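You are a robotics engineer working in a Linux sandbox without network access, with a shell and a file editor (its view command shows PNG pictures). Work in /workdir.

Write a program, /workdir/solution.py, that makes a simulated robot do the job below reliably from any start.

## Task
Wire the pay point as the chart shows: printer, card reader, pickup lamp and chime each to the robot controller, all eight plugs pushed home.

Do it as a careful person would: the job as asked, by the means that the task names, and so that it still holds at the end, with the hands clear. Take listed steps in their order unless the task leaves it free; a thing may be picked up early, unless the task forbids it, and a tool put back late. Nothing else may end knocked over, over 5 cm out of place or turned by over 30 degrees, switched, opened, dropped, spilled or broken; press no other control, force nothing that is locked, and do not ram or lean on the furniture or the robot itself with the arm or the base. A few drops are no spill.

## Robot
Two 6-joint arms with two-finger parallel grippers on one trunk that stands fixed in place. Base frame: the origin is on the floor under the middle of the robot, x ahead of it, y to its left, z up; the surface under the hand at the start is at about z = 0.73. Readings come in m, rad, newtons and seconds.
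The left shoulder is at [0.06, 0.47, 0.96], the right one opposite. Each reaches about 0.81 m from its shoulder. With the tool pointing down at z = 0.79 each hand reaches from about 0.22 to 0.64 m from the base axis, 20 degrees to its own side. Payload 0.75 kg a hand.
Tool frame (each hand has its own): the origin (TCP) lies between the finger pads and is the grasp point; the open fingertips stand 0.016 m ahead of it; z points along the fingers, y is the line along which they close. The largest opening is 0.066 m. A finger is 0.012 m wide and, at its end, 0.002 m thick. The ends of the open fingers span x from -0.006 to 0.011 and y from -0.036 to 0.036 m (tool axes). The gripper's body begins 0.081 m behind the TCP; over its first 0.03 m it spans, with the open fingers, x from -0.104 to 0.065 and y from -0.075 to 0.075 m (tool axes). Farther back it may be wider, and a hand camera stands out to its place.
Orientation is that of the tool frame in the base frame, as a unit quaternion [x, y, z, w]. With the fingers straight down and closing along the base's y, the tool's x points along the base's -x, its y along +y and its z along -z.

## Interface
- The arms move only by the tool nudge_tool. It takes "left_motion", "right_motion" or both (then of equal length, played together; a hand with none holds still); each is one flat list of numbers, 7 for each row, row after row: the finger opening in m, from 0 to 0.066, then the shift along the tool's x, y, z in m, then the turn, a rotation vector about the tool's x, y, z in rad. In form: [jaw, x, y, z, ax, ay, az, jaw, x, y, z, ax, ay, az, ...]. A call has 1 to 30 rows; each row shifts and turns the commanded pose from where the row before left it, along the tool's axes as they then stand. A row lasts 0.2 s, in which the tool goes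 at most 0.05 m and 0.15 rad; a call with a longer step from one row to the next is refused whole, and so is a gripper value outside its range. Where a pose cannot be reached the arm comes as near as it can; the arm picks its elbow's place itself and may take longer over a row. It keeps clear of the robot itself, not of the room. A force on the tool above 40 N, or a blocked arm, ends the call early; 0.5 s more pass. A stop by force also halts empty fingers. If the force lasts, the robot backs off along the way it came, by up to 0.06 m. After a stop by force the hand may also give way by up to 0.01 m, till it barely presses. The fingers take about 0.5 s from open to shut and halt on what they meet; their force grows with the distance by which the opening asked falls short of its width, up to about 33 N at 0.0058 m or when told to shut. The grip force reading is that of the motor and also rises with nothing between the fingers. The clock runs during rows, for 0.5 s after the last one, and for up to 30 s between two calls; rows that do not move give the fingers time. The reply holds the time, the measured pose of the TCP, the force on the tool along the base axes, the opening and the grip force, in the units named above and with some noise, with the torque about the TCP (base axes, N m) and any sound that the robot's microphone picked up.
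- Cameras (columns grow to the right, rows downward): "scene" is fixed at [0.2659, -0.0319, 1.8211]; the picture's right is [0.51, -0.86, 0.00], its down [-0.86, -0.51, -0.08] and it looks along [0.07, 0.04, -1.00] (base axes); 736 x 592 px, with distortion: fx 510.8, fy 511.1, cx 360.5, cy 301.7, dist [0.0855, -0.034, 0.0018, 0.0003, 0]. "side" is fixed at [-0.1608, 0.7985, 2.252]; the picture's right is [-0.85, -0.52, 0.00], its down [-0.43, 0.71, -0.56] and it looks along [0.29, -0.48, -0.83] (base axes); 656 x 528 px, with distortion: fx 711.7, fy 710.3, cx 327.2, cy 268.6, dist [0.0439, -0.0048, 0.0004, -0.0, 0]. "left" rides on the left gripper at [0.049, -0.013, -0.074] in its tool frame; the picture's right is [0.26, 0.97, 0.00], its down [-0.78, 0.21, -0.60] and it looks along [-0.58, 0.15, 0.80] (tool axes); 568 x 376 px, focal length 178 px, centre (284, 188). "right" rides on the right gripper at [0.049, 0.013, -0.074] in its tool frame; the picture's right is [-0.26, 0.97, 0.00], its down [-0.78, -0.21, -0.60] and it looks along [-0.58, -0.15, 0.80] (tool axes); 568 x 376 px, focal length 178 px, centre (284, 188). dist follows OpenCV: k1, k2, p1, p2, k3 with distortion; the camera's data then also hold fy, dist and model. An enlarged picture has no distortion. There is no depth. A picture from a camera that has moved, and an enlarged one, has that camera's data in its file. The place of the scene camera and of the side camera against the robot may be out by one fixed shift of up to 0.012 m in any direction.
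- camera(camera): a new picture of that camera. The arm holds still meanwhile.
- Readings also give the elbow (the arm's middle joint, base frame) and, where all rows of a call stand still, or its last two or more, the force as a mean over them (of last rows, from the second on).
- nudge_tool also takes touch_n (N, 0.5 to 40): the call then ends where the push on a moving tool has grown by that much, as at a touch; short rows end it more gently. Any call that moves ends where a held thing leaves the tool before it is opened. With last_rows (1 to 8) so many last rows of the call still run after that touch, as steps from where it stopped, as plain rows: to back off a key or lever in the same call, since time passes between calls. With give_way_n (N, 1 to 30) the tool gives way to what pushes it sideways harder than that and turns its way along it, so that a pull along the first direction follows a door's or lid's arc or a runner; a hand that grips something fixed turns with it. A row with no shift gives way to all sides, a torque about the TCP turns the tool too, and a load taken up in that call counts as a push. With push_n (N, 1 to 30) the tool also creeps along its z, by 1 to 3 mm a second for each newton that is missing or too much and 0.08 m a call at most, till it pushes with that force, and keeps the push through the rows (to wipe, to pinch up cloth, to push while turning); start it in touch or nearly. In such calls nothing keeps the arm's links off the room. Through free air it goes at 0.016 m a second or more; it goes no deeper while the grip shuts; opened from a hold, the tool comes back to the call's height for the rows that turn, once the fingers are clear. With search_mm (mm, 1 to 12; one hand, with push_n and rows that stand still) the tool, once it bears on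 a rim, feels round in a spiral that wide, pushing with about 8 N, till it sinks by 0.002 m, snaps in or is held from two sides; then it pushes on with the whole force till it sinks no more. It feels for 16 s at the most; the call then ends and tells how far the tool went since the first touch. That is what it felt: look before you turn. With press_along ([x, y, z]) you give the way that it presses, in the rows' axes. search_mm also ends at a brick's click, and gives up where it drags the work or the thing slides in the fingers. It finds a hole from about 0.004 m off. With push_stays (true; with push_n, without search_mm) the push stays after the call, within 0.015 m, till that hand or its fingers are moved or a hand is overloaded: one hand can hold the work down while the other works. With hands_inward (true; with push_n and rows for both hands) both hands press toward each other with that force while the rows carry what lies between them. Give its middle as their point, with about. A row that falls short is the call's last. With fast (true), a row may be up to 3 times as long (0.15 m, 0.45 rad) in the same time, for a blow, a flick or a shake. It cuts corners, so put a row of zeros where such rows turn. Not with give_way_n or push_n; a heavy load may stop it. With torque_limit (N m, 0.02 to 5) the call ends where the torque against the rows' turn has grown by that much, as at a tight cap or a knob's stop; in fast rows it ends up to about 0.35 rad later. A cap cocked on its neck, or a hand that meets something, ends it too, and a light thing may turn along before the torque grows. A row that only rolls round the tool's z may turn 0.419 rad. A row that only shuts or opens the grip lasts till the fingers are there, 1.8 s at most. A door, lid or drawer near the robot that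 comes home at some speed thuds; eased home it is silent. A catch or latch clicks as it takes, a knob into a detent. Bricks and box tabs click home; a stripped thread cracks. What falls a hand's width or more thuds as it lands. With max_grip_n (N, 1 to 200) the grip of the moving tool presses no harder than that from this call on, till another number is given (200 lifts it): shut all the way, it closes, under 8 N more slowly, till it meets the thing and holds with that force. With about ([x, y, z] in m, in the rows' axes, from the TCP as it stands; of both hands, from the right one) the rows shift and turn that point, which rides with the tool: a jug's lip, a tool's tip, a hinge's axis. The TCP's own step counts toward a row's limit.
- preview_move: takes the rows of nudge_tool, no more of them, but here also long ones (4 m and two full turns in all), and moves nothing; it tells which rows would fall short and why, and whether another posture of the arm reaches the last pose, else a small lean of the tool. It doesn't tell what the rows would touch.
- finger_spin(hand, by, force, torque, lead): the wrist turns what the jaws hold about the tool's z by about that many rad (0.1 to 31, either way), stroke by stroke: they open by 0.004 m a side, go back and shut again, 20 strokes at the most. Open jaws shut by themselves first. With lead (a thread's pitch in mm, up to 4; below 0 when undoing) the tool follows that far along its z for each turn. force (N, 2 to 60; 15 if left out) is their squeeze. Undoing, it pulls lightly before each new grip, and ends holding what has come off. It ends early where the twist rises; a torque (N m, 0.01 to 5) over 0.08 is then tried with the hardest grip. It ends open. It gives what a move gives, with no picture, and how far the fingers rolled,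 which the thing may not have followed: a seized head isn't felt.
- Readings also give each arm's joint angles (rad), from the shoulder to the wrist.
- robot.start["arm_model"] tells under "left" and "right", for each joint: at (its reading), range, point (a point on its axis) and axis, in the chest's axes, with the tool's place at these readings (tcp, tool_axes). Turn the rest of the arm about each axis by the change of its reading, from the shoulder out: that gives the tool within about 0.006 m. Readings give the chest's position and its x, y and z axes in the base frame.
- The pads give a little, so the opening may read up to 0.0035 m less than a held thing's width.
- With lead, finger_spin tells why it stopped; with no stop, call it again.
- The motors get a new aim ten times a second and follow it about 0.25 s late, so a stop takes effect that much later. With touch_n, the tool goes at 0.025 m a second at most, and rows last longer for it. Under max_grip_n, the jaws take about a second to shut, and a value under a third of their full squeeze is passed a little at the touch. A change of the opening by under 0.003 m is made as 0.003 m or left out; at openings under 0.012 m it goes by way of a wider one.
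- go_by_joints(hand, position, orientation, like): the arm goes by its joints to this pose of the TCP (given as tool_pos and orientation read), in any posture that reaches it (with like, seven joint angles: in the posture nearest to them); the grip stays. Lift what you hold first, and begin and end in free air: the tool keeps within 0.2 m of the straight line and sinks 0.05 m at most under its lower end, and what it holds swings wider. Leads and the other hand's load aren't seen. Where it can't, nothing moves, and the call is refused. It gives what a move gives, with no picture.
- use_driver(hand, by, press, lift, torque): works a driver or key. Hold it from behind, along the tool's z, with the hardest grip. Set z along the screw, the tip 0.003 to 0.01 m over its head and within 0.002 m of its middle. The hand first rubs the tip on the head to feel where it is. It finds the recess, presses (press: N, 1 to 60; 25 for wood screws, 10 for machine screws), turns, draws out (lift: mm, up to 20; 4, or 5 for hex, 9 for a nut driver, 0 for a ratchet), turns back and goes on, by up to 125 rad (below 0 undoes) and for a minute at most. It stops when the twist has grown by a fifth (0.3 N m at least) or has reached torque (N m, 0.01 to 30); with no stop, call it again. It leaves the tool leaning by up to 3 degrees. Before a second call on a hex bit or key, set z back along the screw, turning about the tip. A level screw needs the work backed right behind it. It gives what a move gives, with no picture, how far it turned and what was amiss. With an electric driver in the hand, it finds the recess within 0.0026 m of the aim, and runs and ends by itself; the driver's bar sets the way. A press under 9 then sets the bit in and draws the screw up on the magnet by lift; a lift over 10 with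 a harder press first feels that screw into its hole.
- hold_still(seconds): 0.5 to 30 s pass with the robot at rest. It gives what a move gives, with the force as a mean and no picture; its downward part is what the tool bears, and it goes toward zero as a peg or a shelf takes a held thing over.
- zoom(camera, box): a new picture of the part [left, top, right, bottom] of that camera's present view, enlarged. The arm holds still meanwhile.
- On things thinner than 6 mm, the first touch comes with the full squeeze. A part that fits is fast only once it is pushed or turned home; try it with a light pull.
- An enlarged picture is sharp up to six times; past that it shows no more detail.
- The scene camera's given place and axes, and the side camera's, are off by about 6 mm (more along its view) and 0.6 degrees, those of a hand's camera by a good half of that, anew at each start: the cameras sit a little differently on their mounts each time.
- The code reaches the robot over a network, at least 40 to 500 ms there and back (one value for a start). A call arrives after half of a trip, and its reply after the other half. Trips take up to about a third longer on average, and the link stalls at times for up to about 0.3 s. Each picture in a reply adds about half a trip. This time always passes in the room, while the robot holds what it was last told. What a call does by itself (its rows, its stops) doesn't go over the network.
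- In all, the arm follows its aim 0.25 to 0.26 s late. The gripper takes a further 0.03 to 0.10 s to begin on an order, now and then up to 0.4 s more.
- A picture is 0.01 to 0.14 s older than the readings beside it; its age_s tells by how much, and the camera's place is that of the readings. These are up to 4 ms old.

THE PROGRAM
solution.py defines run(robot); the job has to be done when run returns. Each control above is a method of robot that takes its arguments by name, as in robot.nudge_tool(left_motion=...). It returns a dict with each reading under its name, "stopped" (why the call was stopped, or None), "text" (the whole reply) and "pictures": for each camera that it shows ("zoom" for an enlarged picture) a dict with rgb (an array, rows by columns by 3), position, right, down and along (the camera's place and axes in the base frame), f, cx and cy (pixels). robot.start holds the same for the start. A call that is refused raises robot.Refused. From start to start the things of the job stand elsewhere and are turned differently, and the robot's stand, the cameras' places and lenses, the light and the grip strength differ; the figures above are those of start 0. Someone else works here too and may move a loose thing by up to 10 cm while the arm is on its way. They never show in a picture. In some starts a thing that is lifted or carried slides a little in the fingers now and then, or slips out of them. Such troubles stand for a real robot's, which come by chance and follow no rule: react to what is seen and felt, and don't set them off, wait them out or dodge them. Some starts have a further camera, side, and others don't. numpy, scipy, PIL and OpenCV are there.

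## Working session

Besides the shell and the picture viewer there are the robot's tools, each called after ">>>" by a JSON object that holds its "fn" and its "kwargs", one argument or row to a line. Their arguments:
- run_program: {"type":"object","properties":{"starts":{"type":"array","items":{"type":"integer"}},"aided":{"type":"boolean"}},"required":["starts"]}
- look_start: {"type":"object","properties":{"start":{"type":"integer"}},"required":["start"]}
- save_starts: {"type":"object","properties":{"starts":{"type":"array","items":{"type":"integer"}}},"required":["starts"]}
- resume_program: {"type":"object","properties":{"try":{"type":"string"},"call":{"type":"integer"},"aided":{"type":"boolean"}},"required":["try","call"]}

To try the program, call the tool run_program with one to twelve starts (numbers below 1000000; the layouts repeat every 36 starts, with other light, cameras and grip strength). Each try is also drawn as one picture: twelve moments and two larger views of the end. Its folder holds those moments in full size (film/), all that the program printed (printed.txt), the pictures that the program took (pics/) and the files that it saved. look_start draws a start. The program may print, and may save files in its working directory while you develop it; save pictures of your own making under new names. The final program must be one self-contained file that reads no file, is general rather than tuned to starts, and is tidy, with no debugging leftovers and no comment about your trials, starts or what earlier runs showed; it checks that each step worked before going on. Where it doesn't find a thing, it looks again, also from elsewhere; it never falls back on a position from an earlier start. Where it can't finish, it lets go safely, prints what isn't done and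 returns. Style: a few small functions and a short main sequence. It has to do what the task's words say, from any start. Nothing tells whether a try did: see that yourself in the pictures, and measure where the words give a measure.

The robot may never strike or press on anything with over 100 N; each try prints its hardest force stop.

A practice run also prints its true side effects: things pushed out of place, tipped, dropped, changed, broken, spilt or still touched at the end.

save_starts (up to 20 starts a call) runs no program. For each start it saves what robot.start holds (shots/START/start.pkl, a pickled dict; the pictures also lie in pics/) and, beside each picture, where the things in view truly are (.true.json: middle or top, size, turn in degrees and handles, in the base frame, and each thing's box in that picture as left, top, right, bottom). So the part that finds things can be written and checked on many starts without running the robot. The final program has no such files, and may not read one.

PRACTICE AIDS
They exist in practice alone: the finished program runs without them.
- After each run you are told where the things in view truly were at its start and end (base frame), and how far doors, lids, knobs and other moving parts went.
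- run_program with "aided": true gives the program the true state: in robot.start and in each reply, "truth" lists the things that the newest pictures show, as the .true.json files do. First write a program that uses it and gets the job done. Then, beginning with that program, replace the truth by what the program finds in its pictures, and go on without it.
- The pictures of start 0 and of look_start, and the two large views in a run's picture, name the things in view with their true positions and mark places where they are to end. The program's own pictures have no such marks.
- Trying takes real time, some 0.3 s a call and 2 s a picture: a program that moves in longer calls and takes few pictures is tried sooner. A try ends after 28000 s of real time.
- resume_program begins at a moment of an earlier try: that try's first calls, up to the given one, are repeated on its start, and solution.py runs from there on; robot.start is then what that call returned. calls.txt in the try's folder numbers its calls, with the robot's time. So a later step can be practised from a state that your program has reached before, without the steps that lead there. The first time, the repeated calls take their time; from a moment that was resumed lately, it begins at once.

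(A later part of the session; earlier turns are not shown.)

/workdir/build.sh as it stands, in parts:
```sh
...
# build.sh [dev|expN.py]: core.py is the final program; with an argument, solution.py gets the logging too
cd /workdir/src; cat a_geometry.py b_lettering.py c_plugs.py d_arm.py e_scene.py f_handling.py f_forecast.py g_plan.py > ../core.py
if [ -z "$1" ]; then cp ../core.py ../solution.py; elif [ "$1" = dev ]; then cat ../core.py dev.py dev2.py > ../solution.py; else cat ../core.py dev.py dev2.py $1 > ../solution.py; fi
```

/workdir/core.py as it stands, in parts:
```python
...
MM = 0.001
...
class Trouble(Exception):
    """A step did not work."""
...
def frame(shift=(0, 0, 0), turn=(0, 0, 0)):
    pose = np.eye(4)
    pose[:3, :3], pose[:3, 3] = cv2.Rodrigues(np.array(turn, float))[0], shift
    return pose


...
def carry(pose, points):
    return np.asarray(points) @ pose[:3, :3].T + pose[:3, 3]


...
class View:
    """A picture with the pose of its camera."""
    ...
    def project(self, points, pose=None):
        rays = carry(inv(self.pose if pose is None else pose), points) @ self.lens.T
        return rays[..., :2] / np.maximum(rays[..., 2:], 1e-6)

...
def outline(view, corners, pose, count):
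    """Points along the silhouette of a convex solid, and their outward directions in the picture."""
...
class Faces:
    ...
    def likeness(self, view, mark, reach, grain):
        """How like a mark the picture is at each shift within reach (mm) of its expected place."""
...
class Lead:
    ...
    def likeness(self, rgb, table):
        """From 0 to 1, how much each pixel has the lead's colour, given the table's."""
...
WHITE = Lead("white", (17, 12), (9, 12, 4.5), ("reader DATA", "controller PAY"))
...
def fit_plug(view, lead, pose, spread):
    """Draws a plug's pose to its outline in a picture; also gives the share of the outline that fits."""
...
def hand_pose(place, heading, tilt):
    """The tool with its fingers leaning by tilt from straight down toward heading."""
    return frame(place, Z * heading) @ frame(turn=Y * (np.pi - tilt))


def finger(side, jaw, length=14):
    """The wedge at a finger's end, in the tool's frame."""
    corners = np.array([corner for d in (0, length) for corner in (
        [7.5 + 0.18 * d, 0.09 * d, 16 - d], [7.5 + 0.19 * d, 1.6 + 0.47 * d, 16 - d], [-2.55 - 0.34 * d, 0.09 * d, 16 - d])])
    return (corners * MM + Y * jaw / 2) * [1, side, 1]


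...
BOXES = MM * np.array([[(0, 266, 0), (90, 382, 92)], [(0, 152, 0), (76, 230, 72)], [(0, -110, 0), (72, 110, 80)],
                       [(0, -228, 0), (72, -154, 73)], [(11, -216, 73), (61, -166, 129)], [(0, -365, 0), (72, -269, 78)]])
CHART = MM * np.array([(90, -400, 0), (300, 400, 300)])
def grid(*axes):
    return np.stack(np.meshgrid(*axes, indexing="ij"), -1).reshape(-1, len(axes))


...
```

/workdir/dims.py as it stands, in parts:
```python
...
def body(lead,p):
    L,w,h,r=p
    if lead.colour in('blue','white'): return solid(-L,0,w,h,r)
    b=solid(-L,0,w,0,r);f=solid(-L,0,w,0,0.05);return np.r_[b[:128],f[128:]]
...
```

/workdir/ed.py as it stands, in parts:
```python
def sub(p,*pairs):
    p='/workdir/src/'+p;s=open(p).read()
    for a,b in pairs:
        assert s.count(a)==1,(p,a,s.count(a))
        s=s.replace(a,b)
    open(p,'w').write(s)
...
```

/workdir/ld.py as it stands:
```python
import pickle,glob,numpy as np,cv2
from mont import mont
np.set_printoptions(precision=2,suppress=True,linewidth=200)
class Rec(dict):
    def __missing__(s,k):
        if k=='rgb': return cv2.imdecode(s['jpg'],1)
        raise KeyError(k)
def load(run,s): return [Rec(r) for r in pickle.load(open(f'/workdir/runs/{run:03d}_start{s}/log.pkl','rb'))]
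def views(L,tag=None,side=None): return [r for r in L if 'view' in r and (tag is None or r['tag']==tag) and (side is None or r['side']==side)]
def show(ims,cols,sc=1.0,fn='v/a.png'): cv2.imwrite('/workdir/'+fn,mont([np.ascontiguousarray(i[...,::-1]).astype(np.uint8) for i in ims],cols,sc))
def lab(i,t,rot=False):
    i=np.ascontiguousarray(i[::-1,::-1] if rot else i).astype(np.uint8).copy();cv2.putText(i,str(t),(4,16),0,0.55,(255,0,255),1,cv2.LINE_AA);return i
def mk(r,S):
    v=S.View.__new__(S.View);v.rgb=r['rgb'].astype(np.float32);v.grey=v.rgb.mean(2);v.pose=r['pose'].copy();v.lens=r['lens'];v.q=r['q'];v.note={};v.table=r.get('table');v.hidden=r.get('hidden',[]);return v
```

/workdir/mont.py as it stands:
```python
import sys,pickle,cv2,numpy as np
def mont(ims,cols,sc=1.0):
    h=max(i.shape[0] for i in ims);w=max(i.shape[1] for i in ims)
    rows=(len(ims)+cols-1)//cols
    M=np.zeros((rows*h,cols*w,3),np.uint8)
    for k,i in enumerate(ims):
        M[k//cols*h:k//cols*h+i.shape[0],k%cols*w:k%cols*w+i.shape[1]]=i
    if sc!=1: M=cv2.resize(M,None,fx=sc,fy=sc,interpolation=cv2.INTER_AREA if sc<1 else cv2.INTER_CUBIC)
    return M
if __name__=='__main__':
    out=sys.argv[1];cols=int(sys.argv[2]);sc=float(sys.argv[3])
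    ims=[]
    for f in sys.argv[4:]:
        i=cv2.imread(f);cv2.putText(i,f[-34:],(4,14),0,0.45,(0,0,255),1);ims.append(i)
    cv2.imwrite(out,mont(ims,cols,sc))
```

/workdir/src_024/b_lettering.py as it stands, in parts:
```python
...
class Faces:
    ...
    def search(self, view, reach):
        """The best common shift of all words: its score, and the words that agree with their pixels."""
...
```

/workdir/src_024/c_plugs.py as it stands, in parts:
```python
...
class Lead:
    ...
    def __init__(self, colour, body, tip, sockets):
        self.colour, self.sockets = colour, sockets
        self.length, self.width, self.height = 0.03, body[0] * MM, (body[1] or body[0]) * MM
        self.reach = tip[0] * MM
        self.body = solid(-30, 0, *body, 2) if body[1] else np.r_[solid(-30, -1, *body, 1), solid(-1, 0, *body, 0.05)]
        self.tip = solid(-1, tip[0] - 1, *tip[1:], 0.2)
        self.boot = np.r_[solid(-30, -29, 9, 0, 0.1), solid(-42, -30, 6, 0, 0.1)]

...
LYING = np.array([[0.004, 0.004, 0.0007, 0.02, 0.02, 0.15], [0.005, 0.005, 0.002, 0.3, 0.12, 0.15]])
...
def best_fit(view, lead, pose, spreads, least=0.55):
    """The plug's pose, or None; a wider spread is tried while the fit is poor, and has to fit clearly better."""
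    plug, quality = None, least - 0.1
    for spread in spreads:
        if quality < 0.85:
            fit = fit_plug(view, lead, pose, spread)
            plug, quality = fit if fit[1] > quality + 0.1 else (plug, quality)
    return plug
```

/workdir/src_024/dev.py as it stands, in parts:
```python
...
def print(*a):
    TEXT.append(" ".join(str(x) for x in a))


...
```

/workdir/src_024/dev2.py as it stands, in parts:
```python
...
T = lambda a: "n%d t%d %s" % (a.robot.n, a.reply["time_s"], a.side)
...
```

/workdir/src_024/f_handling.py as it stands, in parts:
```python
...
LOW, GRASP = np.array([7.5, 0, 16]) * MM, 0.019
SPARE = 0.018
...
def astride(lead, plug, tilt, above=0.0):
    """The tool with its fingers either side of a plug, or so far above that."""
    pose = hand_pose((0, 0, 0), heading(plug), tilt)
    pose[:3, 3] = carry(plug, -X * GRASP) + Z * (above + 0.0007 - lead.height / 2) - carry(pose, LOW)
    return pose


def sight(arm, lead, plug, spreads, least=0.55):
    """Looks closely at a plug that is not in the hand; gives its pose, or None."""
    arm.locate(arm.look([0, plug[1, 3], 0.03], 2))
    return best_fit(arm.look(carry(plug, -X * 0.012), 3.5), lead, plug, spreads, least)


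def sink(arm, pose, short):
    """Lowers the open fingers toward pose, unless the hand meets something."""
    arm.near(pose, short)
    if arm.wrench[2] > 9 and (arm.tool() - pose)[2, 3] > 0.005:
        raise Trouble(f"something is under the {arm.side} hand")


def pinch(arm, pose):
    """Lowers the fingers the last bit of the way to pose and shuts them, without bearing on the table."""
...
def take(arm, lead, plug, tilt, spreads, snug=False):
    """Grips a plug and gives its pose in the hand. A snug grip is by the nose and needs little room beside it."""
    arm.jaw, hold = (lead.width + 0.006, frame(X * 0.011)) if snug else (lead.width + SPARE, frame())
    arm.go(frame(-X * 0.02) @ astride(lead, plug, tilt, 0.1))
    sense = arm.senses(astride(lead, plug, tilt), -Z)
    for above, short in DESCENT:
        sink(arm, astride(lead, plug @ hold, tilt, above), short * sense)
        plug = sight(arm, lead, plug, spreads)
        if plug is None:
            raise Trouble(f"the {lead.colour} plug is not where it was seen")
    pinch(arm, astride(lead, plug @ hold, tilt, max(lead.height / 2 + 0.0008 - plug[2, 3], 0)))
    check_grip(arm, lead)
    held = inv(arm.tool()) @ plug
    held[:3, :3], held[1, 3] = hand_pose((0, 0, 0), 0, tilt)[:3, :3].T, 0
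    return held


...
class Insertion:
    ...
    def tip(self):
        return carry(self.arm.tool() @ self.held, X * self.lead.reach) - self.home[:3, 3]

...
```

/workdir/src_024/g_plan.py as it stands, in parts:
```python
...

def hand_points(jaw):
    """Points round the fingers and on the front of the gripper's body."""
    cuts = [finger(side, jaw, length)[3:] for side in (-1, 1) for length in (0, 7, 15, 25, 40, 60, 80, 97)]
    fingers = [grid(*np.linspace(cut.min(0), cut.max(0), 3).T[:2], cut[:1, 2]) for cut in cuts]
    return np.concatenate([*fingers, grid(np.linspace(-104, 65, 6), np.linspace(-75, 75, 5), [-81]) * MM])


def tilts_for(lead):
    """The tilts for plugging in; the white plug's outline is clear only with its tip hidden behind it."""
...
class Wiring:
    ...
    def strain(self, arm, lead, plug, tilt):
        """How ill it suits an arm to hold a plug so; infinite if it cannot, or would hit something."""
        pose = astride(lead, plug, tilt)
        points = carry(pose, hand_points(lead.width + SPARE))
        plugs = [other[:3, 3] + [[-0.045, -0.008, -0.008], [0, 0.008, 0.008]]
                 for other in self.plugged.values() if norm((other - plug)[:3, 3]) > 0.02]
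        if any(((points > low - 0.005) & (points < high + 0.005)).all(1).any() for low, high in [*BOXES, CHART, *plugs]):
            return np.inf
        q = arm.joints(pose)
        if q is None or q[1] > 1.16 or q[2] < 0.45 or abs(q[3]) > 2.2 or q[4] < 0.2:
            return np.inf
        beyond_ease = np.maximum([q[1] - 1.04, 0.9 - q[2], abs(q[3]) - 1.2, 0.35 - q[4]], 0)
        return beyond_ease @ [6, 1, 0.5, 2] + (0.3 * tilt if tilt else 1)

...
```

View /workdir/v/b.png

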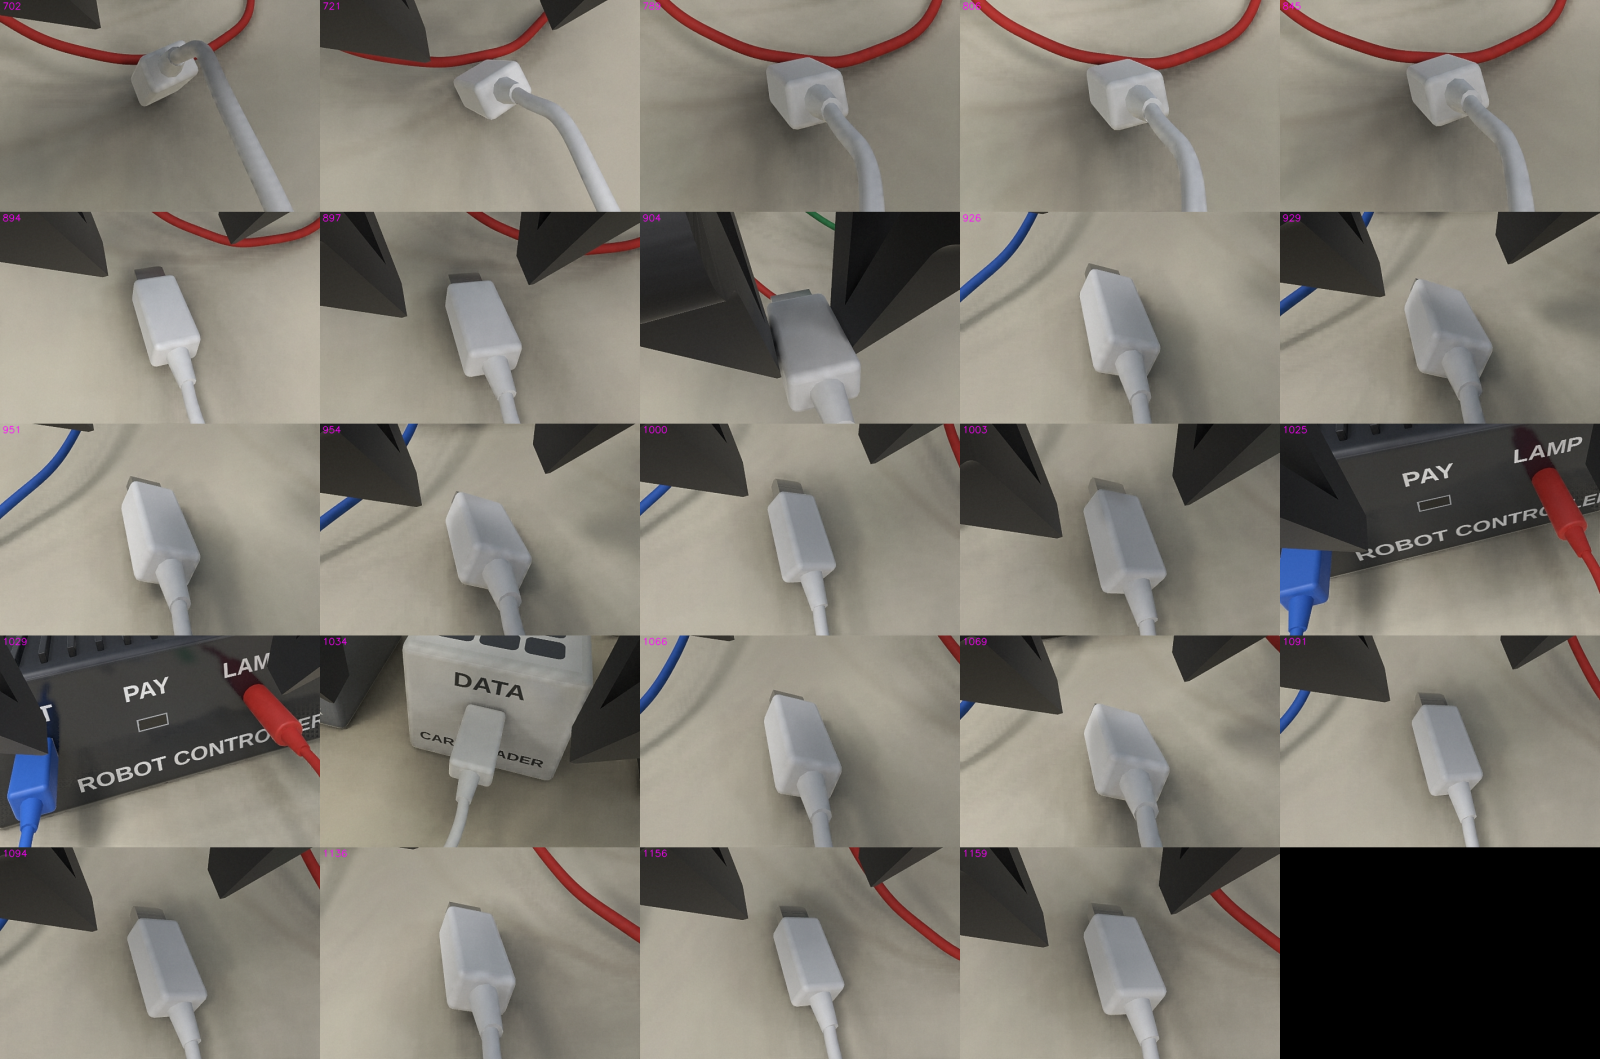

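View /workdir/v/a.png

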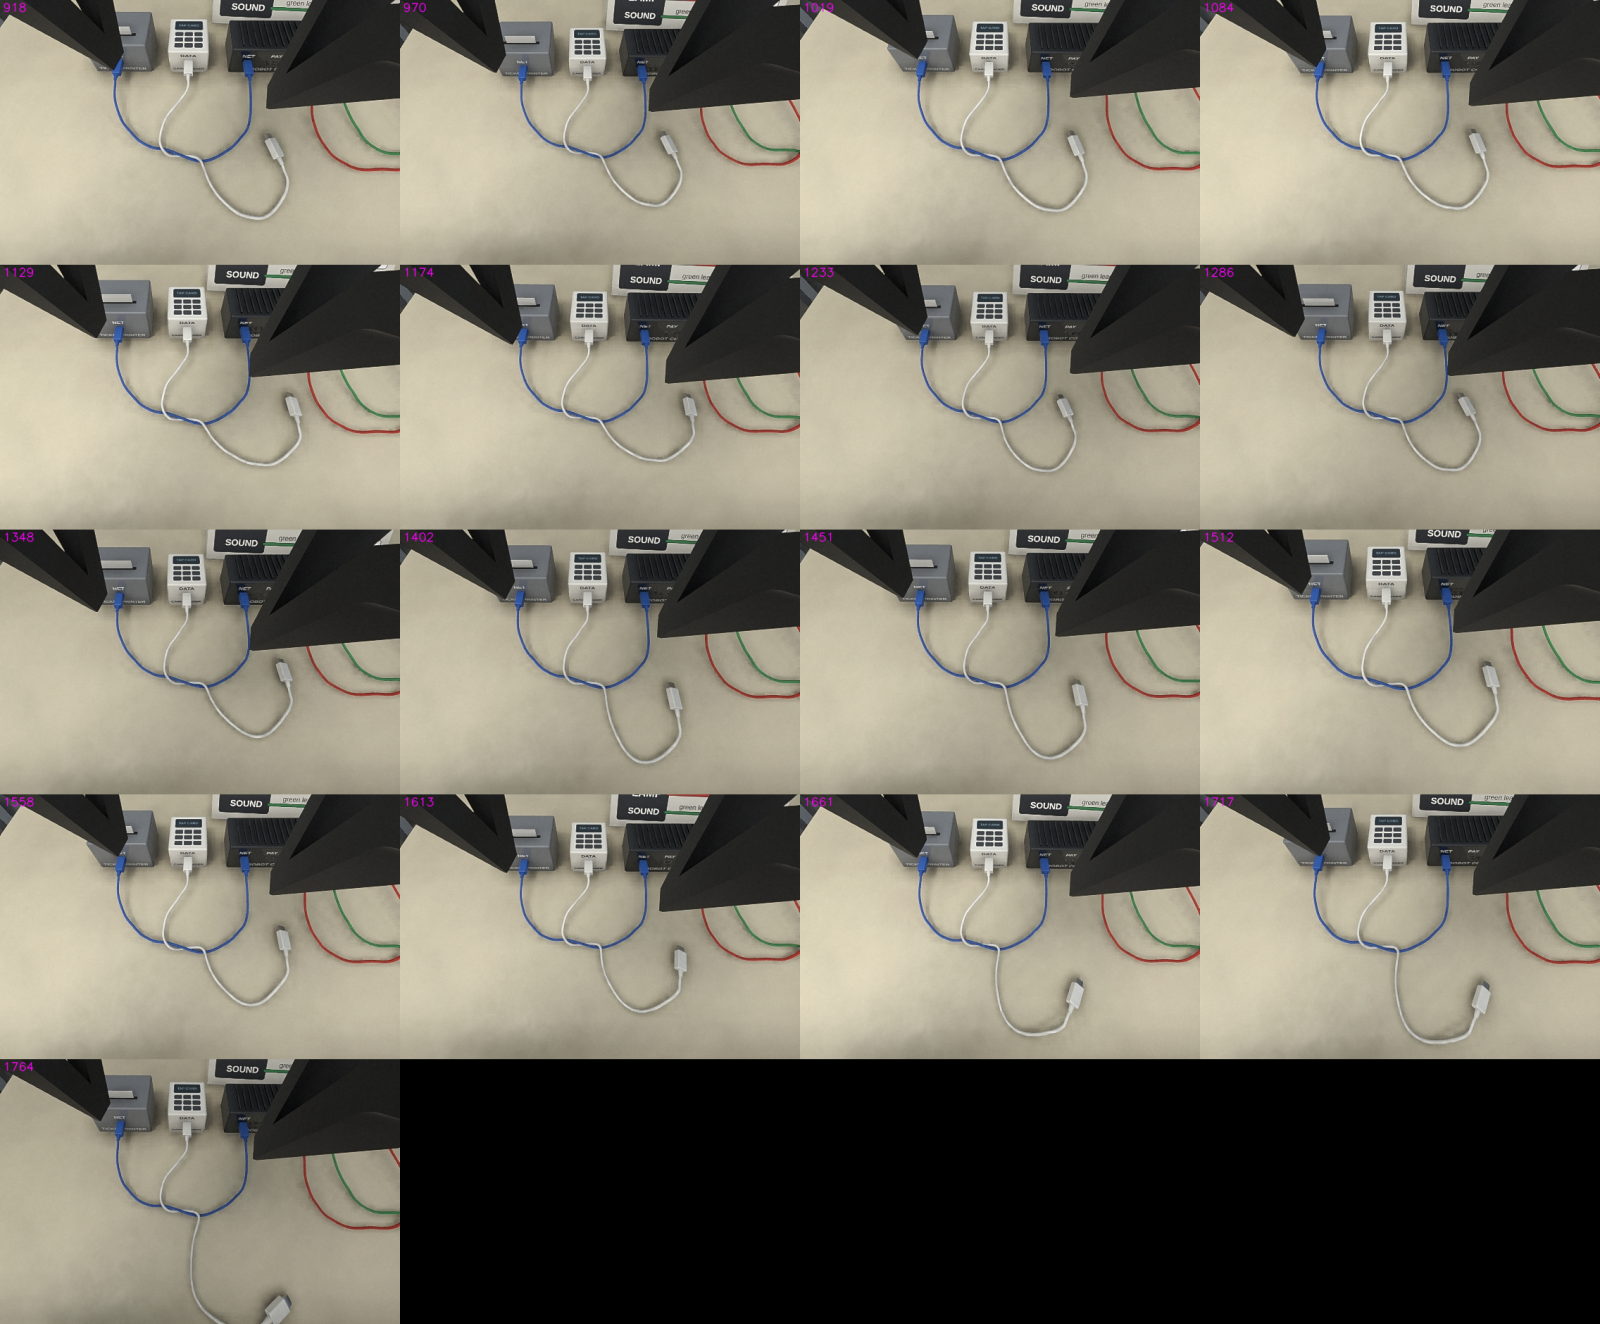

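```bash
cd /workdir && cat src/a_geometry.py; cat runs/024_start326/pics/1000_zoom.json; cat src/dev.py
```

```text
"""Wires the pay point: each lead joins one device to the robot controller.

The hand cameras find their own place from the devices' lettering, and the plugs by colour and outline.
Step by step, the plug that is least in the way of the other leads is drawn clear, laid down nearer
its socket, or pushed home and inspected.

All places are in the row's frame: its origin is on the table under the middle of the
controller's face, x runs into the faces, y to the left and z up.
"""
from collections import Counter
from contextlib import suppress
from functools import lru_cache, partial
from itertools import permutations

import cv2
import numpy as np
from numpy.linalg import inv, norm
from PIL import Image, ImageDraw, ImageFont
from scipy.optimize import least_squares
from scipy.spatial.transform import Rotation

MM = 0.001
X, Y, Z = np.eye(3)


class Trouble(Exception):
    """A step did not work."""


# ---------------------------------------------------------------- geometry

def frame(shift=(0, 0, 0), turn=(0, 0, 0)):
    pose = np.eye(4)
    pose[:3, :3], pose[:3, 3] = cv2.Rodrigues(np.array(turn, float))[0], shift
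    return pose


def offset(six):
    return frame(six[:3], six[3:])


def step(a, b):
    """Shift and turn that lead from pose a to pose b, in a's axes."""
    rel = inv(a) @ b
    return np.r_[rel[:3, 3], Rotation.from_matrix(rel[:3, :3]).as_rotvec()]


def carry(pose, points):
    return np.asarray(points) @ pose[:3, :3].T + pose[:3, 3]


def estimate(errors, mean, cov, guess=None):
    """Updates a Gaussian belief by errors that are given in standard deviations, some of them wild."""
    root = np.linalg.cholesky(cov)

    def residuals(u):
        e = errors(mean + root @ u)
        return np.r_[np.sign(e) * np.sqrt(4 * np.log1p(e * e / 4)), u]

    first = np.zeros(len(mean)) if guess is None else np.linalg.solve(root, guess - mean)
    fit = least_squares(residuals, first, xtol=1e-5, ftol=1e-4, max_nfev=40)
    return mean + root @ fit.x, root @ inv(fit.jac.T @ fit.jac) @ root.T


class View:
    """A picture with the pose of its camera."""

    def __init__(self, picture):
        self.rgb = picture["rgb"].astype(np.float32)
        self.grey = self.rgb.mean(2)
        axes = Rotation.from_matrix(np.transpose([picture[k] for k in ("right", "down", "along")]))
        self.pose = frame(picture["position"], axes.as_rotvec())
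        self.lens = np.array([[picture["f"], 0, picture["cx"]], [0, picture["f"], picture["cy"]], [0, 0, 1.0]])
        self.hidden = []

    def project(self, points, pose=None):
        rays = carry(inv(self.pose if pose is None else pose), points) @ self.lens.T
        return rays[..., :2] / np.maximum(rays[..., 2:], 1e-6)

    def sees(self, points):
        pixels = self.project(points)
        return ((pixels > 0) & (pixels < np.subtract(self.grey.shape[::-1], 1))).all(-1)

    def flatten(self, image, corner, across, down, size, border=cv2.BORDER_CONSTANT):
        """The image as it lies on a plane, with the given steps from pixel to pixel."""
        warp = self.lens @ self.pose[:3, :3].T @ np.c_[across, down, corner - self.pose[:3, 3]]
        return cv2.warpPerspective(image, warp, size, flags=cv2.INTER_LINEAR | cv2.WARP_INVERSE_MAP, borderMode=border)


def sample(image, pixels):
    pixels = pixels.astype(np.float32)
    return cv2.remap(image, pixels[..., 0], pixels[..., 1], cv2.INTER_LINEAR, borderMode=cv2.BORDER_REPLICATE)


def outline(view, corners, pose, count):
    """Points along the silhouette of a convex solid, and their outward directions in the picture."""
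    pixels = view.project(carry(pose, corners))
    hull = cv2.convexHull(pixels.astype(np.float32), returnPoints=False)[:, 0]
    hull = np.r_[hull, hull[0]]
    sides = np.diff(pixels[hull], axis=0)
    run = np.r_[0, np.cumsum(norm(sides, axis=1))]
    at = (np.arange(count) + 0.5) / count * run[-1]
    along = sides[np.searchsorted(run, at) - 1]
    points = np.transpose([np.interp(at, run, c) for c in corners[hull].T])
    return points, np.c_[along[:, 1], -along[:, 0]] / norm(along, axis=1)[:, None]


def strongest(scores, steps):
    """Along each line of scores, the place of the highest and its value (0 at a line's end)."""
    rows, top = np.arange(len(scores)), np.clip(scores.argmax(1), 1, len(steps) - 2)
    a, b, c = (scores[rows, top + i] for i in (-1, 0, 1))
    return steps[top] + np.clip(summit(a, b, c), -1, 1) * (steps[1] - steps[0]), b * ((b >= a) & (b >= c))
{"position": [0.3345, -0.0109, 0.8672], "right": [0.0217, 0.9986, 0.0479], "down": [0.6951, -0.0495, 0.7172], "along": [0.7186, 0.0178, -0.6952], "f": 622.7, "cx": 280.5, "cy": 421.2, "age_s": 0.027}

import pickle, time
np.set_printoptions(precision=2, suppress=True, linewidth=200)
LOG = []
TEXT = []
say = print
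def print(*a):
    TEXT.append(" ".join(str(x) for x in a))


class Spy:
    def __init__(s, robot):
        s.robot, s.start, s.Refused, s.n, s.truth = robot, robot.start, robot.Refused, 0, robot.start.get("truth")

    def __getattr__(s, name):
        def call(**k):
            r = getattr(s.robot, name)(**k)
            s.n += 1
            if r.get("truth"): s.truth = r["truth"]
            LOG.append(dict(n=s.n, call=name, args=k, reply={a: b for a, b in r.items() if a != "pictures"}))
            if r.get("stopped"): print("   STOP", s.n, r["stopped"][:110])
            h = [l for l in r["text"].split("\n") if l.startswith("heard")]
            if h: print("   HEARD", s.n, name, h)
            return r
        return call


def note(**k):
    LOG.append(k)


_look = Arm.look
def look(self, point, times, tag=""):
    tag = ("again" if 0.19 < abs(point[1] - self.middle) < 0.25 else "survey") if times == 1.8 else tag
    v = _look(self, point, times)
    note(view=self.robot.n, tag=tag, side=self.side, jpg=cv2.imencode('.jpg', v.rgb.astype(np.uint8), [cv2.IMWRITE_JPEG_QUALITY, 97, cv2.IMWRITE_JPEG_SAMPLING_FACTOR, cv2.IMWRITE_JPEG_SAMPLING_FACTOR_444])[1], lens=v.lens, q=v.q, pose=v.pose, tool=self.tool(v.q), belief=self.belief.copy(), cov=self.cov.copy(), mount=self.mount, width=self.width, hidden=v.hidden, table=v.table, truth=self.robot.truth)
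    v.note = LOG[-1]
    return v
Arm.look = look
_locate = Arm.locate
def locate(self, v):
    before = v.pose; t = time.time()
    ok = _locate(self, v)
    d = step(self.tool(v.q), before @ inv(offset(self.belief[MOUNT]) @ self.mount))
    print("   locate", self.side, self.robot.n, ok, d[:3] * 1000, np.degrees(d[3:]), "%.1fs" % (time.time() - t))
    v.note.update(pose=v.pose, tool=self.tool(v.q), belief=self.belief.copy(), ok=ok)
    return ok
Arm.locate = locate


main = run
def run(robot):
    import traceback
    try:
        main(Spy(robot))
    except Exception:
        say(traceback.format_exc()[-600:]); print(traceback.format_exc())
    say(*[t for t in TEXT if t.startswith(("All eight", "Not plugged", "Nothing"))], sum(t.startswith("=====") for t in TEXT), "steps", sum(t.startswith("Starting") for t in TEXT), "troubles")
    pickle.dump(LOG, open("log.pkl", "wb"))
    open("log.txt", "w").write("\n".join(TEXT) + "\n")
```

```bash
cd /workdir && cat > t38.py <<'E'
from ld import *
import core as S,json,sys,time
from core import *
ims=[]
for n in (894,897,926,929,951,954,1000,1003,1066,1069,1091,1094,1136,1156,1159,789):
    j=json.load(open(f'runs/024_start326/pics/{n}_zoom.json'));j['rgb']=cv2.imread(f'runs/024_start326/pics/{n}_zoom.png')[...,::-1]
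    v=View(j);v.pose=frame([-0.55,0.04,-0.73])@v.pose;v.table=np.median(v.rgb.reshape(-1,3),0)
    t=WHITE.likeness(cv2.GaussianBlur(v.rgb,(0,0),1),v.table);m=cv2.morphologyEx(np.uint8(t>0.5),cv2.MORPH_OPEN,np.ones((45,45)))
    if not m.any(): m=np.uint8(t>0.5)
    px=np.argwhere(m).mean(0)[::-1];ray=v.pose[:3,:3]@inv(v.lens)@np.r_[px,1];c=v.pose[:3,3]+ray*(0.01-v.pose[2,3])/ray[2]
    h=np.arctan2(v.pose[1,2],v.pose[0,2]);out=[]
    for roll in (-0.5,0,0.5):
        p=frame(c,Z*h)@frame(turn=X*roll)@frame(X*0.015)
        p,q=fit_plug(v,WHITE,p,np.array([0.005,0.005,0.004,0.2,0.2,0.3]))
        p,q=fit_plug(v,WHITE,p,np.array([0.002,0.002,0.002,0.2,0.2,0.1]))
        out.append((q,p))
    f=lambda q,p:'%.2f z%.0f '%(q,p[2,3]*1000)+str(Rotation.from_matrix(p[:3,:3]).as_euler('xyz',True).round())
    print(n,*[f(*o) for o in out],sep=' | ')
    q,P=max(out,key=lambda o:o[0]);i=v.rgb.copy()
    for part in(WHITE.body,WHITE.tip):
        for u in v.project(carry(P,outline(v,part,P,40)[0])): cv2.circle(i,tuple(u.round().astype(int).tolist()),2,(255,0,255),-1)
    for a in ([-30,8.5,6],[-30,-8.5,6],[-30,8.5,-6],[-30,-8.5,-6]): cv2.circle(i,tuple(v.project(carry(P,np.array(a)*MM)).round().astype(int).tolist()),3,(255,0,0),-1)
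    ims.append(lab(i,n,1))
show(ims,4,0.7)
E
python t38.py
```

```text
894 | 0.67 z12 [ -3.  21. -27.] | 1.00 z7 [ 13.   9. -25.] | 1.00 z7 [ 13.   9. -25.]
897 | 0.62 z11 [ -4.  20. -27.] | 1.00 z7 [ 13.  10. -25.] | 1.00 z7 [ 13.  10. -25.]
926 | 0.59 z10 [-7. 16. 16.] | 0.52 z9 [ 4. 19. 17.] | 0.95 z8 [35.  1. 17.]
929 | 0.51 z8 [-14.   9.  16.] | 0.48 z7 [-6. 11. 16.] | 1.00 z8 [35.  1. 17.]
951 | 0.43 z8 [-2. 21. 16.] | 0.54 z9 [-1. 19. 16.] | 0.93 z8 [34.  1. 17.]
954 | 0.42 z6 [-2. 18. 16.] | 0.30 z5 [-7. 21. 15.] | 0.97 z8 [34.  1. 17.]
1000 | 0.75 z10 [-24.   1.  14.] | 1.00 z10 [37. -0. 14.] | 1.00 z10 [37. -0. 14.]
1003 | 0.73 z11 [-24.   0.  14.] | 1.00 z10 [36. -0. 14.] | 1.00 z10 [36. -0. 14.]
1066 | 0.46 z10 [-4. 15. 11.] | 0.57 z9 [-0. 18. 11.] | 0.94 z8 [33.  3. 11.]
1069 | 0.63 z9 [-57.   6.  11.] | 0.40 z7 [-8. 14. 10.] | 0.94 z8 [33.  3. 11.]
1091 | 0.73 z10 [-27.   3.  10.] | 1.00 z9 [32.  2. 10.] | 1.00 z9 [32.  2. 10.]
1094 | 0.72 z10 [-30.   3.  10.] | 1.00 z10 [32.  2. 10.] | 1.00 z10 [32.  2. 10.]
1136 | 0.47 z9 [ 3. 21. -3.] | 0.51 z9 [11. 15. -2.] | 0.97 z8 [29.  5. -3.]
1156 | 0.72 z10 [-32.   4.  -3.] | 1.00 z9 [29.  4. -3.] | 1.00 z9 [29.  4. -3.]
1159 | 0.71 z9 [-32.   5.  -3.] | 1.00 z9 [29.  4. -3.] | 1.00 z9 [29.  4. -3.]
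789 | 0.28 z8 [-39. -17. -43.] | 0.38 z6 [ -6.  39. -59.] | 0.55 z0 [  2.  29. -50.]
```

View /workdir/v/a.png

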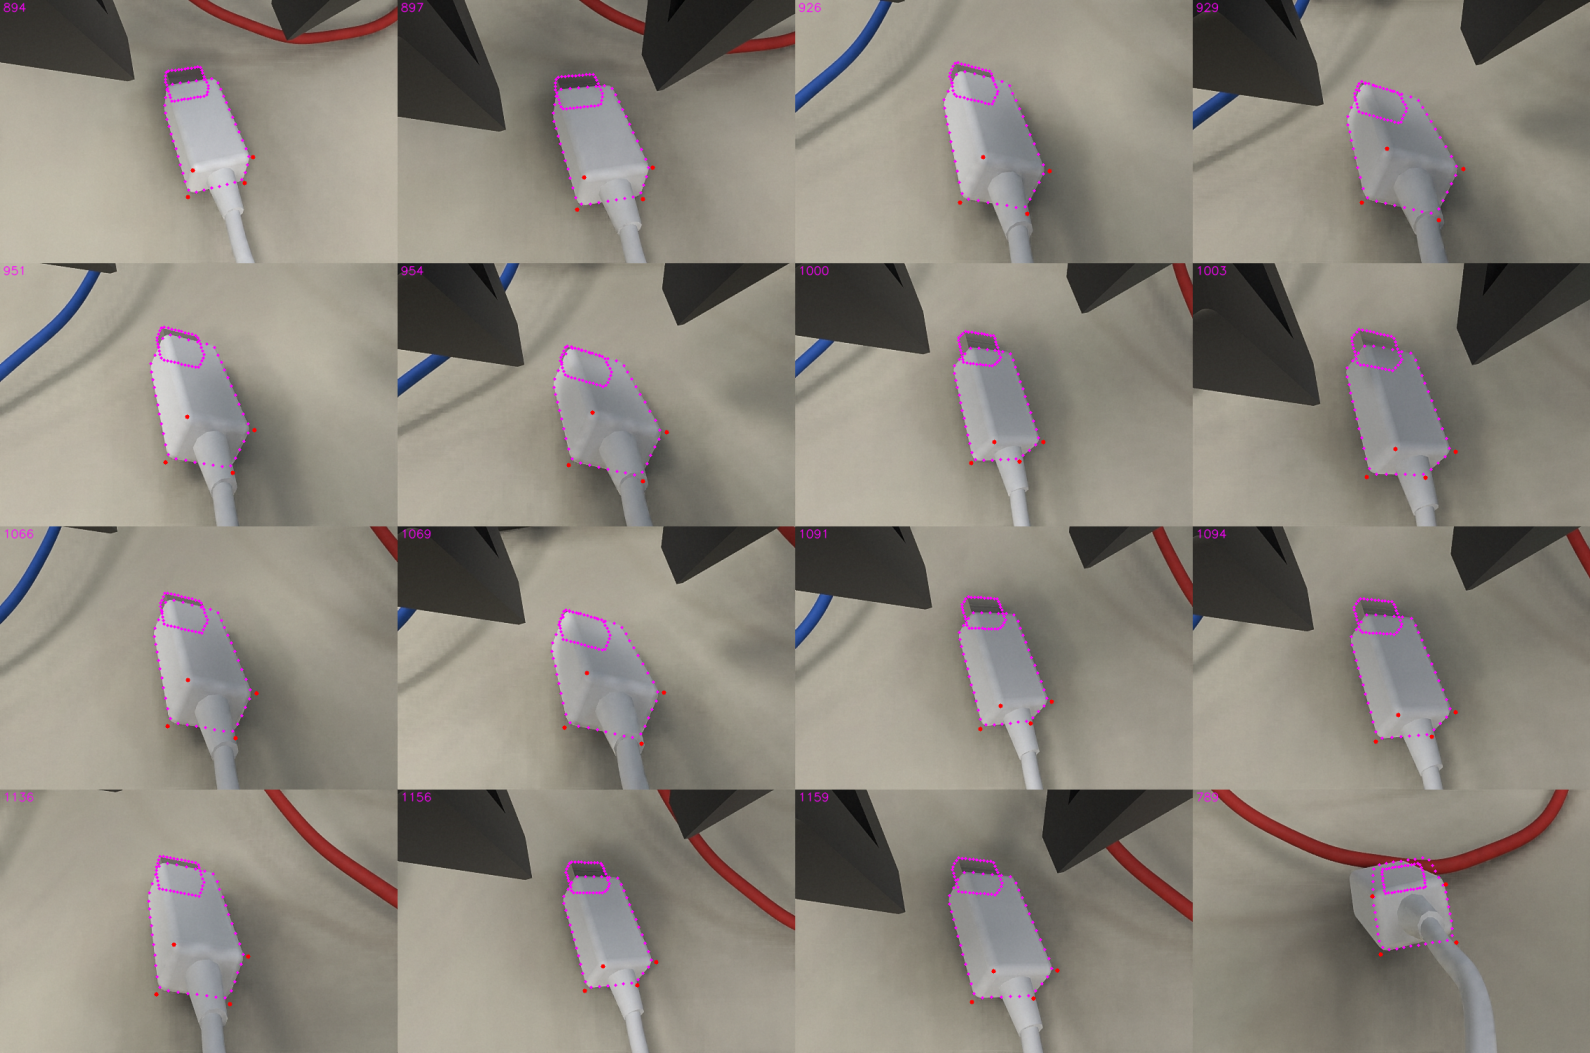

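```bash
cd /workdir && sed -n 905,925p runs/024_start326/calls.txt | cut -c1-110; cat > t39.py <<'E'
# roll of white/blue plugs as seen before a grip, and the width then
from ld import *
import glob,re
from scipy.spatial.transform import Rotation
for d in sorted(glob.glob('runs/0[12][0-9]_start*/log.pkl')):
    run,s=map(int,re.search(r'(\d+)_start(\d+)',d).groups())
    if run<15: continue
    L=load(run,s)
    for k,r in enumerate(L):
        if 'fits' in r and r['lens'][0,0]>500 and r['width']>0.02 and r['fits'][0][0] in('white','blue') and r['fits'][0][1][2,3]<0.02:
            best,bq=None,0.45
            for c,p0,sp,P,q in r['fits']:
                if q>bq+0.1: best,bq=P,q
            if best is None: print(run,s,r['view'],c,'none',[round(f[4],2) for f in r['fits']]);continue
            e=Rotation.from_matrix(best[:3,:3]).as_euler('xyz',True)
            if abs(e[0])>5:
                W=[round(x['reply'][r['side']+'_width']*1000,1) for x in L[k:k+14] if 'reply' in x and x['call']=='nudge_tool' and x['args'].get(r['side']+'_motion',[1])[0]==0][:1]
                print(run,s,r['view'],c,'q%.2f z%.1f'%(bq,best[2,3]*1000),e.round(),W)
E
python t39.py
```

```text
905 1971.2 s nudge_tool
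906 1977.9 s nudge_tool
907 1979.1 s nudge_tool
908 1979.3 s zoom
909 1985.1 s nudge_tool
910 1985.4 s zoom
911 1990.0 s nudge_tool
912 1990.2 s zoom
913 1995.2 s nudge_tool
914 1995.5 s zoom
915 2004.8 s nudge_tool
916 2006.0 s nudge_tool
917 2006.2 s zoom
918 2008.1 s nudge_tool
919 2009.4 s nudge_tool
920 2010.6 s nudge_tool
921 2011.7 s nudge_tool
922 2013.5 s nudge_tool
923 2015.0 s nudge_tool
924 2016.6 s nudge_tool
925 2018.1 s nudge_tool
15 102 418 blue q0.76 z7.0 [ 5. -3. 44.] [13.9]
15 72 121 blue q0.85 z6.8 [-6. -0. 15.] [13.7]
15 79 365 blue q0.80 z7.3 [ 5. -3.  7.] [14.0]
16 111 226 blue q0.82 z6.4 [-5. -3. 10.] [13.7]
16 124 188 blue q0.80 z5.8 [-6. -1. 18.] [14.0]
17 146 486 white none [0.46, 0.46]
17 146 511 white none [0.46, 0.46]
17 146 555 white none [0.48, 0.38]
17 147 111 blue q0.76 z6.2 [-6. -1. 10.] [13.9]
17 147 514 white q1.00 z8.8 [-16.   9.   7.] [16.0]
17 147 517 white q0.95 z8.6 [-17.   8.   6.] [16.0]
18 157 93 blue q0.76 z5.7 [ -6.  -3. -33.] [14.0]
18 168 31 blue q0.86 z6.2 [  6.  -1. -18.] [14.0]
19 169 470 white none [0.49, 0.44]
19 177 191 blue q0.77 z6.4 [ 6. -3. 17.] [13.9]
19 178 405 blue q0.84 z6.6 [ -5.  -1. -48.] [14.0]
20 181 91 blue q0.85 z6.5 [ 6. -0. -4.] [13.9]
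20 187 161 blue q0.80 z6.1 [ 5. -2.  2.] [13.8]
20 195 228 blue q0.75 z6.3 [ 6. -3. 16.] [13.9]
21 182 91 blue q0.81 z5.4 [ 6. -2.  1.] [14.0]
21 207 168 blue q0.77 z6.2 [ 5. -3.  8.] [13.9]
21 208 363 blue q0.74 z6.1 [ 5. -3. 16.] [13.6]
21 209 227 blue q0.78 z5.9 [  5.  -3. -25.] [13.8]
```

```bash
cd /workdir && cat ed.py && python - <<'E'
from ed import *
sub('c_plugs.py',
('''    """The plug's pose, or None; a wider spread is tried while the fit is poor, and has to fit clearly better."""
    plug, quality = None, least - 0.1
    for spread in spreads:
        if quality < 0.85:
            fit = fit_plug(view, lead, pose, spread)
            plug, quality = fit if fit[1] > quality + 0.1 else (plug, quality)
    return plug''',
'''    """The plug's pose, or None; a wider spread is tried while the fit is poor, and has to fit clearly better."""
    plug, quality = None, least - 0.1
    guesses = [(pose, spread) for spread in spreads]
    if spreads is LYING and not lead.round:
        guesses += [(frame(Z * 0.003) @ pose @ frame(turn=X * roll), LYING[1]) for roll in (-0.55, 0.55)]
    for guess, spread in guesses:
        if quality < 0.85:
            fit = fit_plug(view, lead, guess, spread)
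            plug, quality = fit if fit[1] > quality + 0.1 else (plug, quality)
    return plug'''),
('''        self.reach = tip[0] * MM
''','''        self.reach, self.round = tip[0] * MM, not body[1]
'''))
hp='''def hand_points(jaw):
    """Points round the fingers and on the front of the gripper's body."""
    cuts = [finger(side, jaw, length)[3:] for side in (-1, 1) for length in (0, 7, 15, 25, 40, 60, 80, 97)]
    fingers = [grid(*np.linspace(cut.min(0), cut.max(0), 3).T[:2], cut[:1, 2]) for cut in cuts]
    return np.concatenate([*fingers, grid(np.linspace(-104, 65, 6), np.linspace(-75, 75, 5), [-81]) * MM])


'''
sub('g_plan.py',(hp,''),
('''        points = carry(pose, hand_points(lead.width + SPARE))
''',''),
('''        if any(((points > low - 0.005) & (points < high + 0.005)).all(1).any() for low, high in [*BOXES, CHART, *plugs]):
''','''        if bumps(pose, lead.width + SPARE, plugs):
'''))
sub('f_handling.py',
('''def sight(arm''','''def bumps(pose, jaw, boxes=()):
    """Whether the fingers or the gripper's body would hit a device, the chart or one of these boxes."""
    cuts = [finger(side, jaw, length)[3:] for side in (-1, 1) for length in (0, 7, 15, 25, 40, 60, 80, 97)]
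    fingers = [grid(*np.linspace(cut.min(0), cut.max(0), 3).T[:2], cut[:1, 2]) for cut in cuts]
    points = carry(pose, np.concatenate([*fingers, grid(np.linspace(-104, 65, 6), np.linspace(-75, 75, 5), [-81]) * MM]))
    return any(((points > low - 0.005) & (points < high + 0.005)).all(1).any() for low, high in [*BOXES, CHART, *boxes])


def on_edge(lead, plug):
    """How far a cable has rolled its plug, beyond what the fingers set right as they shut."""
    roll = 0 if lead.round else np.arcsin(plug[2, 1])
    return roll - np.clip(roll, -0.2, 0.2)


def grasp(lead, plug, tilt, jaw):
    """The tool astride a plug and clear of the table; where there is room, it rolls with a plug that lies on an edge."""
    level = astride(lead, plug, tilt, max(lead.height / 2 + 0.0008 - plug[2, 3], 0))
    rolled = plug @ frame(turn=X * on_edge(lead, plug)) @ inv(plug) @ level
    lowest = min(carry(rolled, finger(side, jaw))[:, 2].min() for side in (-1, 1))
    return frame(Z * max(0.0008 - lowest, 0)) @ rolled if on_edge(lead, plug) and not bumps(rolled, jaw) else level


def sight(arm'''),
('''        sink(arm, astride(lead, plug @ hold, tilt, above), short * sense)
''','''        sink(arm, frame(Z * above) @ grasp(lead, plug @ hold, tilt, arm.jaw), short * sense)
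'''),
('''            raise Trouble(f"the {lead.colour} plug is not where it was seen")
    pinch(arm, astride(lead, plug @ hold, tilt, max(lead.height / 2 + 0.0008 - plug[2, 3], 0)))
''','''            raise Trouble(f"the {lead.colour} plug is not where it was seen")
        if on_edge(lead, plug):
            arm.jaw = min(arm.jaw, lead.width + 0.009)
    pinch(arm, grasp(lead, plug @ hold, tilt, arm.jaw))
'''))
E
./build.sh && cat > t40.py <<'E'
from ld import *
import core as S,json,sys,time
from core import *
rng=np.random.default_rng(1)
for n in (894,897,926,929,951,954,1000,1003,1066,1069,1091,1094,1136,1156,1159):
    j=json.load(open(f'runs/024_start326/pics/{n}_zoom.json'));j['rgb']=cv2.imread(f'runs/024_start326/pics/{n}_zoom.png')[...,::-1]
    v=View(j);v.pose=frame([-0.55,0.04,-0.73])@v.pose;v.table=np.median(v.rgb.reshape(-1,3),0)
    t=WHITE.likeness(cv2.GaussianBlur(v.rgb,(0,0),1),v.table);m=cv2.morphologyEx(np.uint8(t>0.5),cv2.MORPH_OPEN,np.ones((45,45)))
    px=np.argwhere(m).mean(0)[::-1];ray=v.pose[:3,:3]@inv(v.lens)@np.r_[px,1];c=v.pose[:3,3]+ray*(0.006-v.pose[2,3])/ray[2]
    h=np.arctan2(v.pose[1,2],v.pose[0,2]);out=[]
    for k in range(3):
        p=best_fit(v,WHITE,frame(c+rng.normal(size=3)*[.003,.003,0],Z*(h+rng.normal()*.1))@frame(X*0.015),LYING)
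        out.append('None' if p is None else 'z%.0f '%(p[2,3]*1000)+str(Rotation.from_matrix(p[:3,:3]).as_euler('xyz',True).round()))
    g=grasp(WHITE,p,0.55,0.026)
    print(n,*out,sep=' | ',end=' ');print((carry(inv(p)@g,LOW)*1000).round(1),Rotation.from_matrix((inv(p)@g@inv(hand_pose((0,0,0),0,.55)))[:3,:3]).as_euler('xyz',True).round())
E
python t40.py
```

```text
def sub(p,*pairs):
    p='/workdir/src/'+p;s=open(p).read()
    for a,b in pairs:
        assert s.count(a)==1,(p,a,s.count(a))
        s=s.replace(a,b)
    open(p,'w').write(s)
def between(p,a,b,new):
    p='/workdir/src/'+p;s=open(p).read();i=s.index(a);j=s.index(b,i) if b else len(s)
    open(p,'w').write(s[:i]+new+s[j:])
894 | z7 [ 13.   9. -25.] | z7 [ 11.   8. -25.] | z8 [ 11.   8. -25.] [-18.3  -1.   -5.2] [-11.  -8.   2.]
897 | z8 [ 11.   9. -25.] | z7 [ 13.   9. -25.] | z8 [ 11.   9. -25.] [-18.2  -1.   -5.2] [-11.  -8.   2.]
926 | z8 [35.  1. 17.] | z8 [35.  1. 17.] | z8 [35.  1. 17.] [-19.    0.7  -2.7] [-11.  -1.   0.]
929 | z8 [35.  1. 17.] | z8 [35.  1. 17.] | z8 [35.  1. 17.] [-19.    0.7  -2.7] [-11.  -1.   0.]
951 | z8 [34.  1. 17.] | z8 [34.  1. 17.] | z8 [34.  1. 17.] [-18.9   0.4  -3.1] [-11.  -1.   0.]
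954 | z8 [34.  1. 17.] | z8 [34.  1. 17.] | z8 [34.  1. 17.] [-18.9   0.5  -2.9] [-11.  -1.   0.]
1000 | z10 [37. -0. 14.] | z10 [-24.   1.  14.] | z10 [37. -0. 14.] [-19.    0.2  -3.5] [-11.   0.  -0.]
1003 | z10 [36. -0. 14.] | z10 [36. -0. 14.] | z10 [36. -0. 14.] [-19.   -0.1  -3.9] [-11.   0.  -0.]
1066 | z8 [33.  3. 11.] | z8 [33.  3. 11.] | z8 [33.  3. 11.] [-18.8   0.   -3.5] [-12.  -3.   1.]
1069 | z8 [33.  3. 11.] | z8 [33.  3. 11.] | z8 [33.  3. 11.] [-18.8   0.   -3.5] [-12.  -3.   1.]
1091 | z9 [32.  2. 10.] | z9 [32.  2. 10.] | z9 [32.  2. 10.] [-18.8  -0.7  -4.6] [-11.  -2.   0.]
1094 | z10 [32.  2. 10.] | z10 [32.  2. 10.] | z10 [32.  2. 10.] [-18.8  -0.8  -4.7] [-11.  -2.   0.]
1136 | z8 [29.  5. -3.] | z8 [29.  5. -3.] | z8 [29.  5. -3.] [-18.6  -0.6  -4.3] [-12.  -5.   1.]
1156 | z9 [29.  4. -3.] | z9 [29.  4. -3.] | z9 [29.  4. -3.] [-18.6  -1.1  -5.2] [-12.  -4.   1.]
1159 | z9 [29.  4. -3.] | z9 [29.  4. -3.] | z9 [29.  4. -3.] [-18.6  -1.1  -5.2] [-12.  -4.   1.]
```

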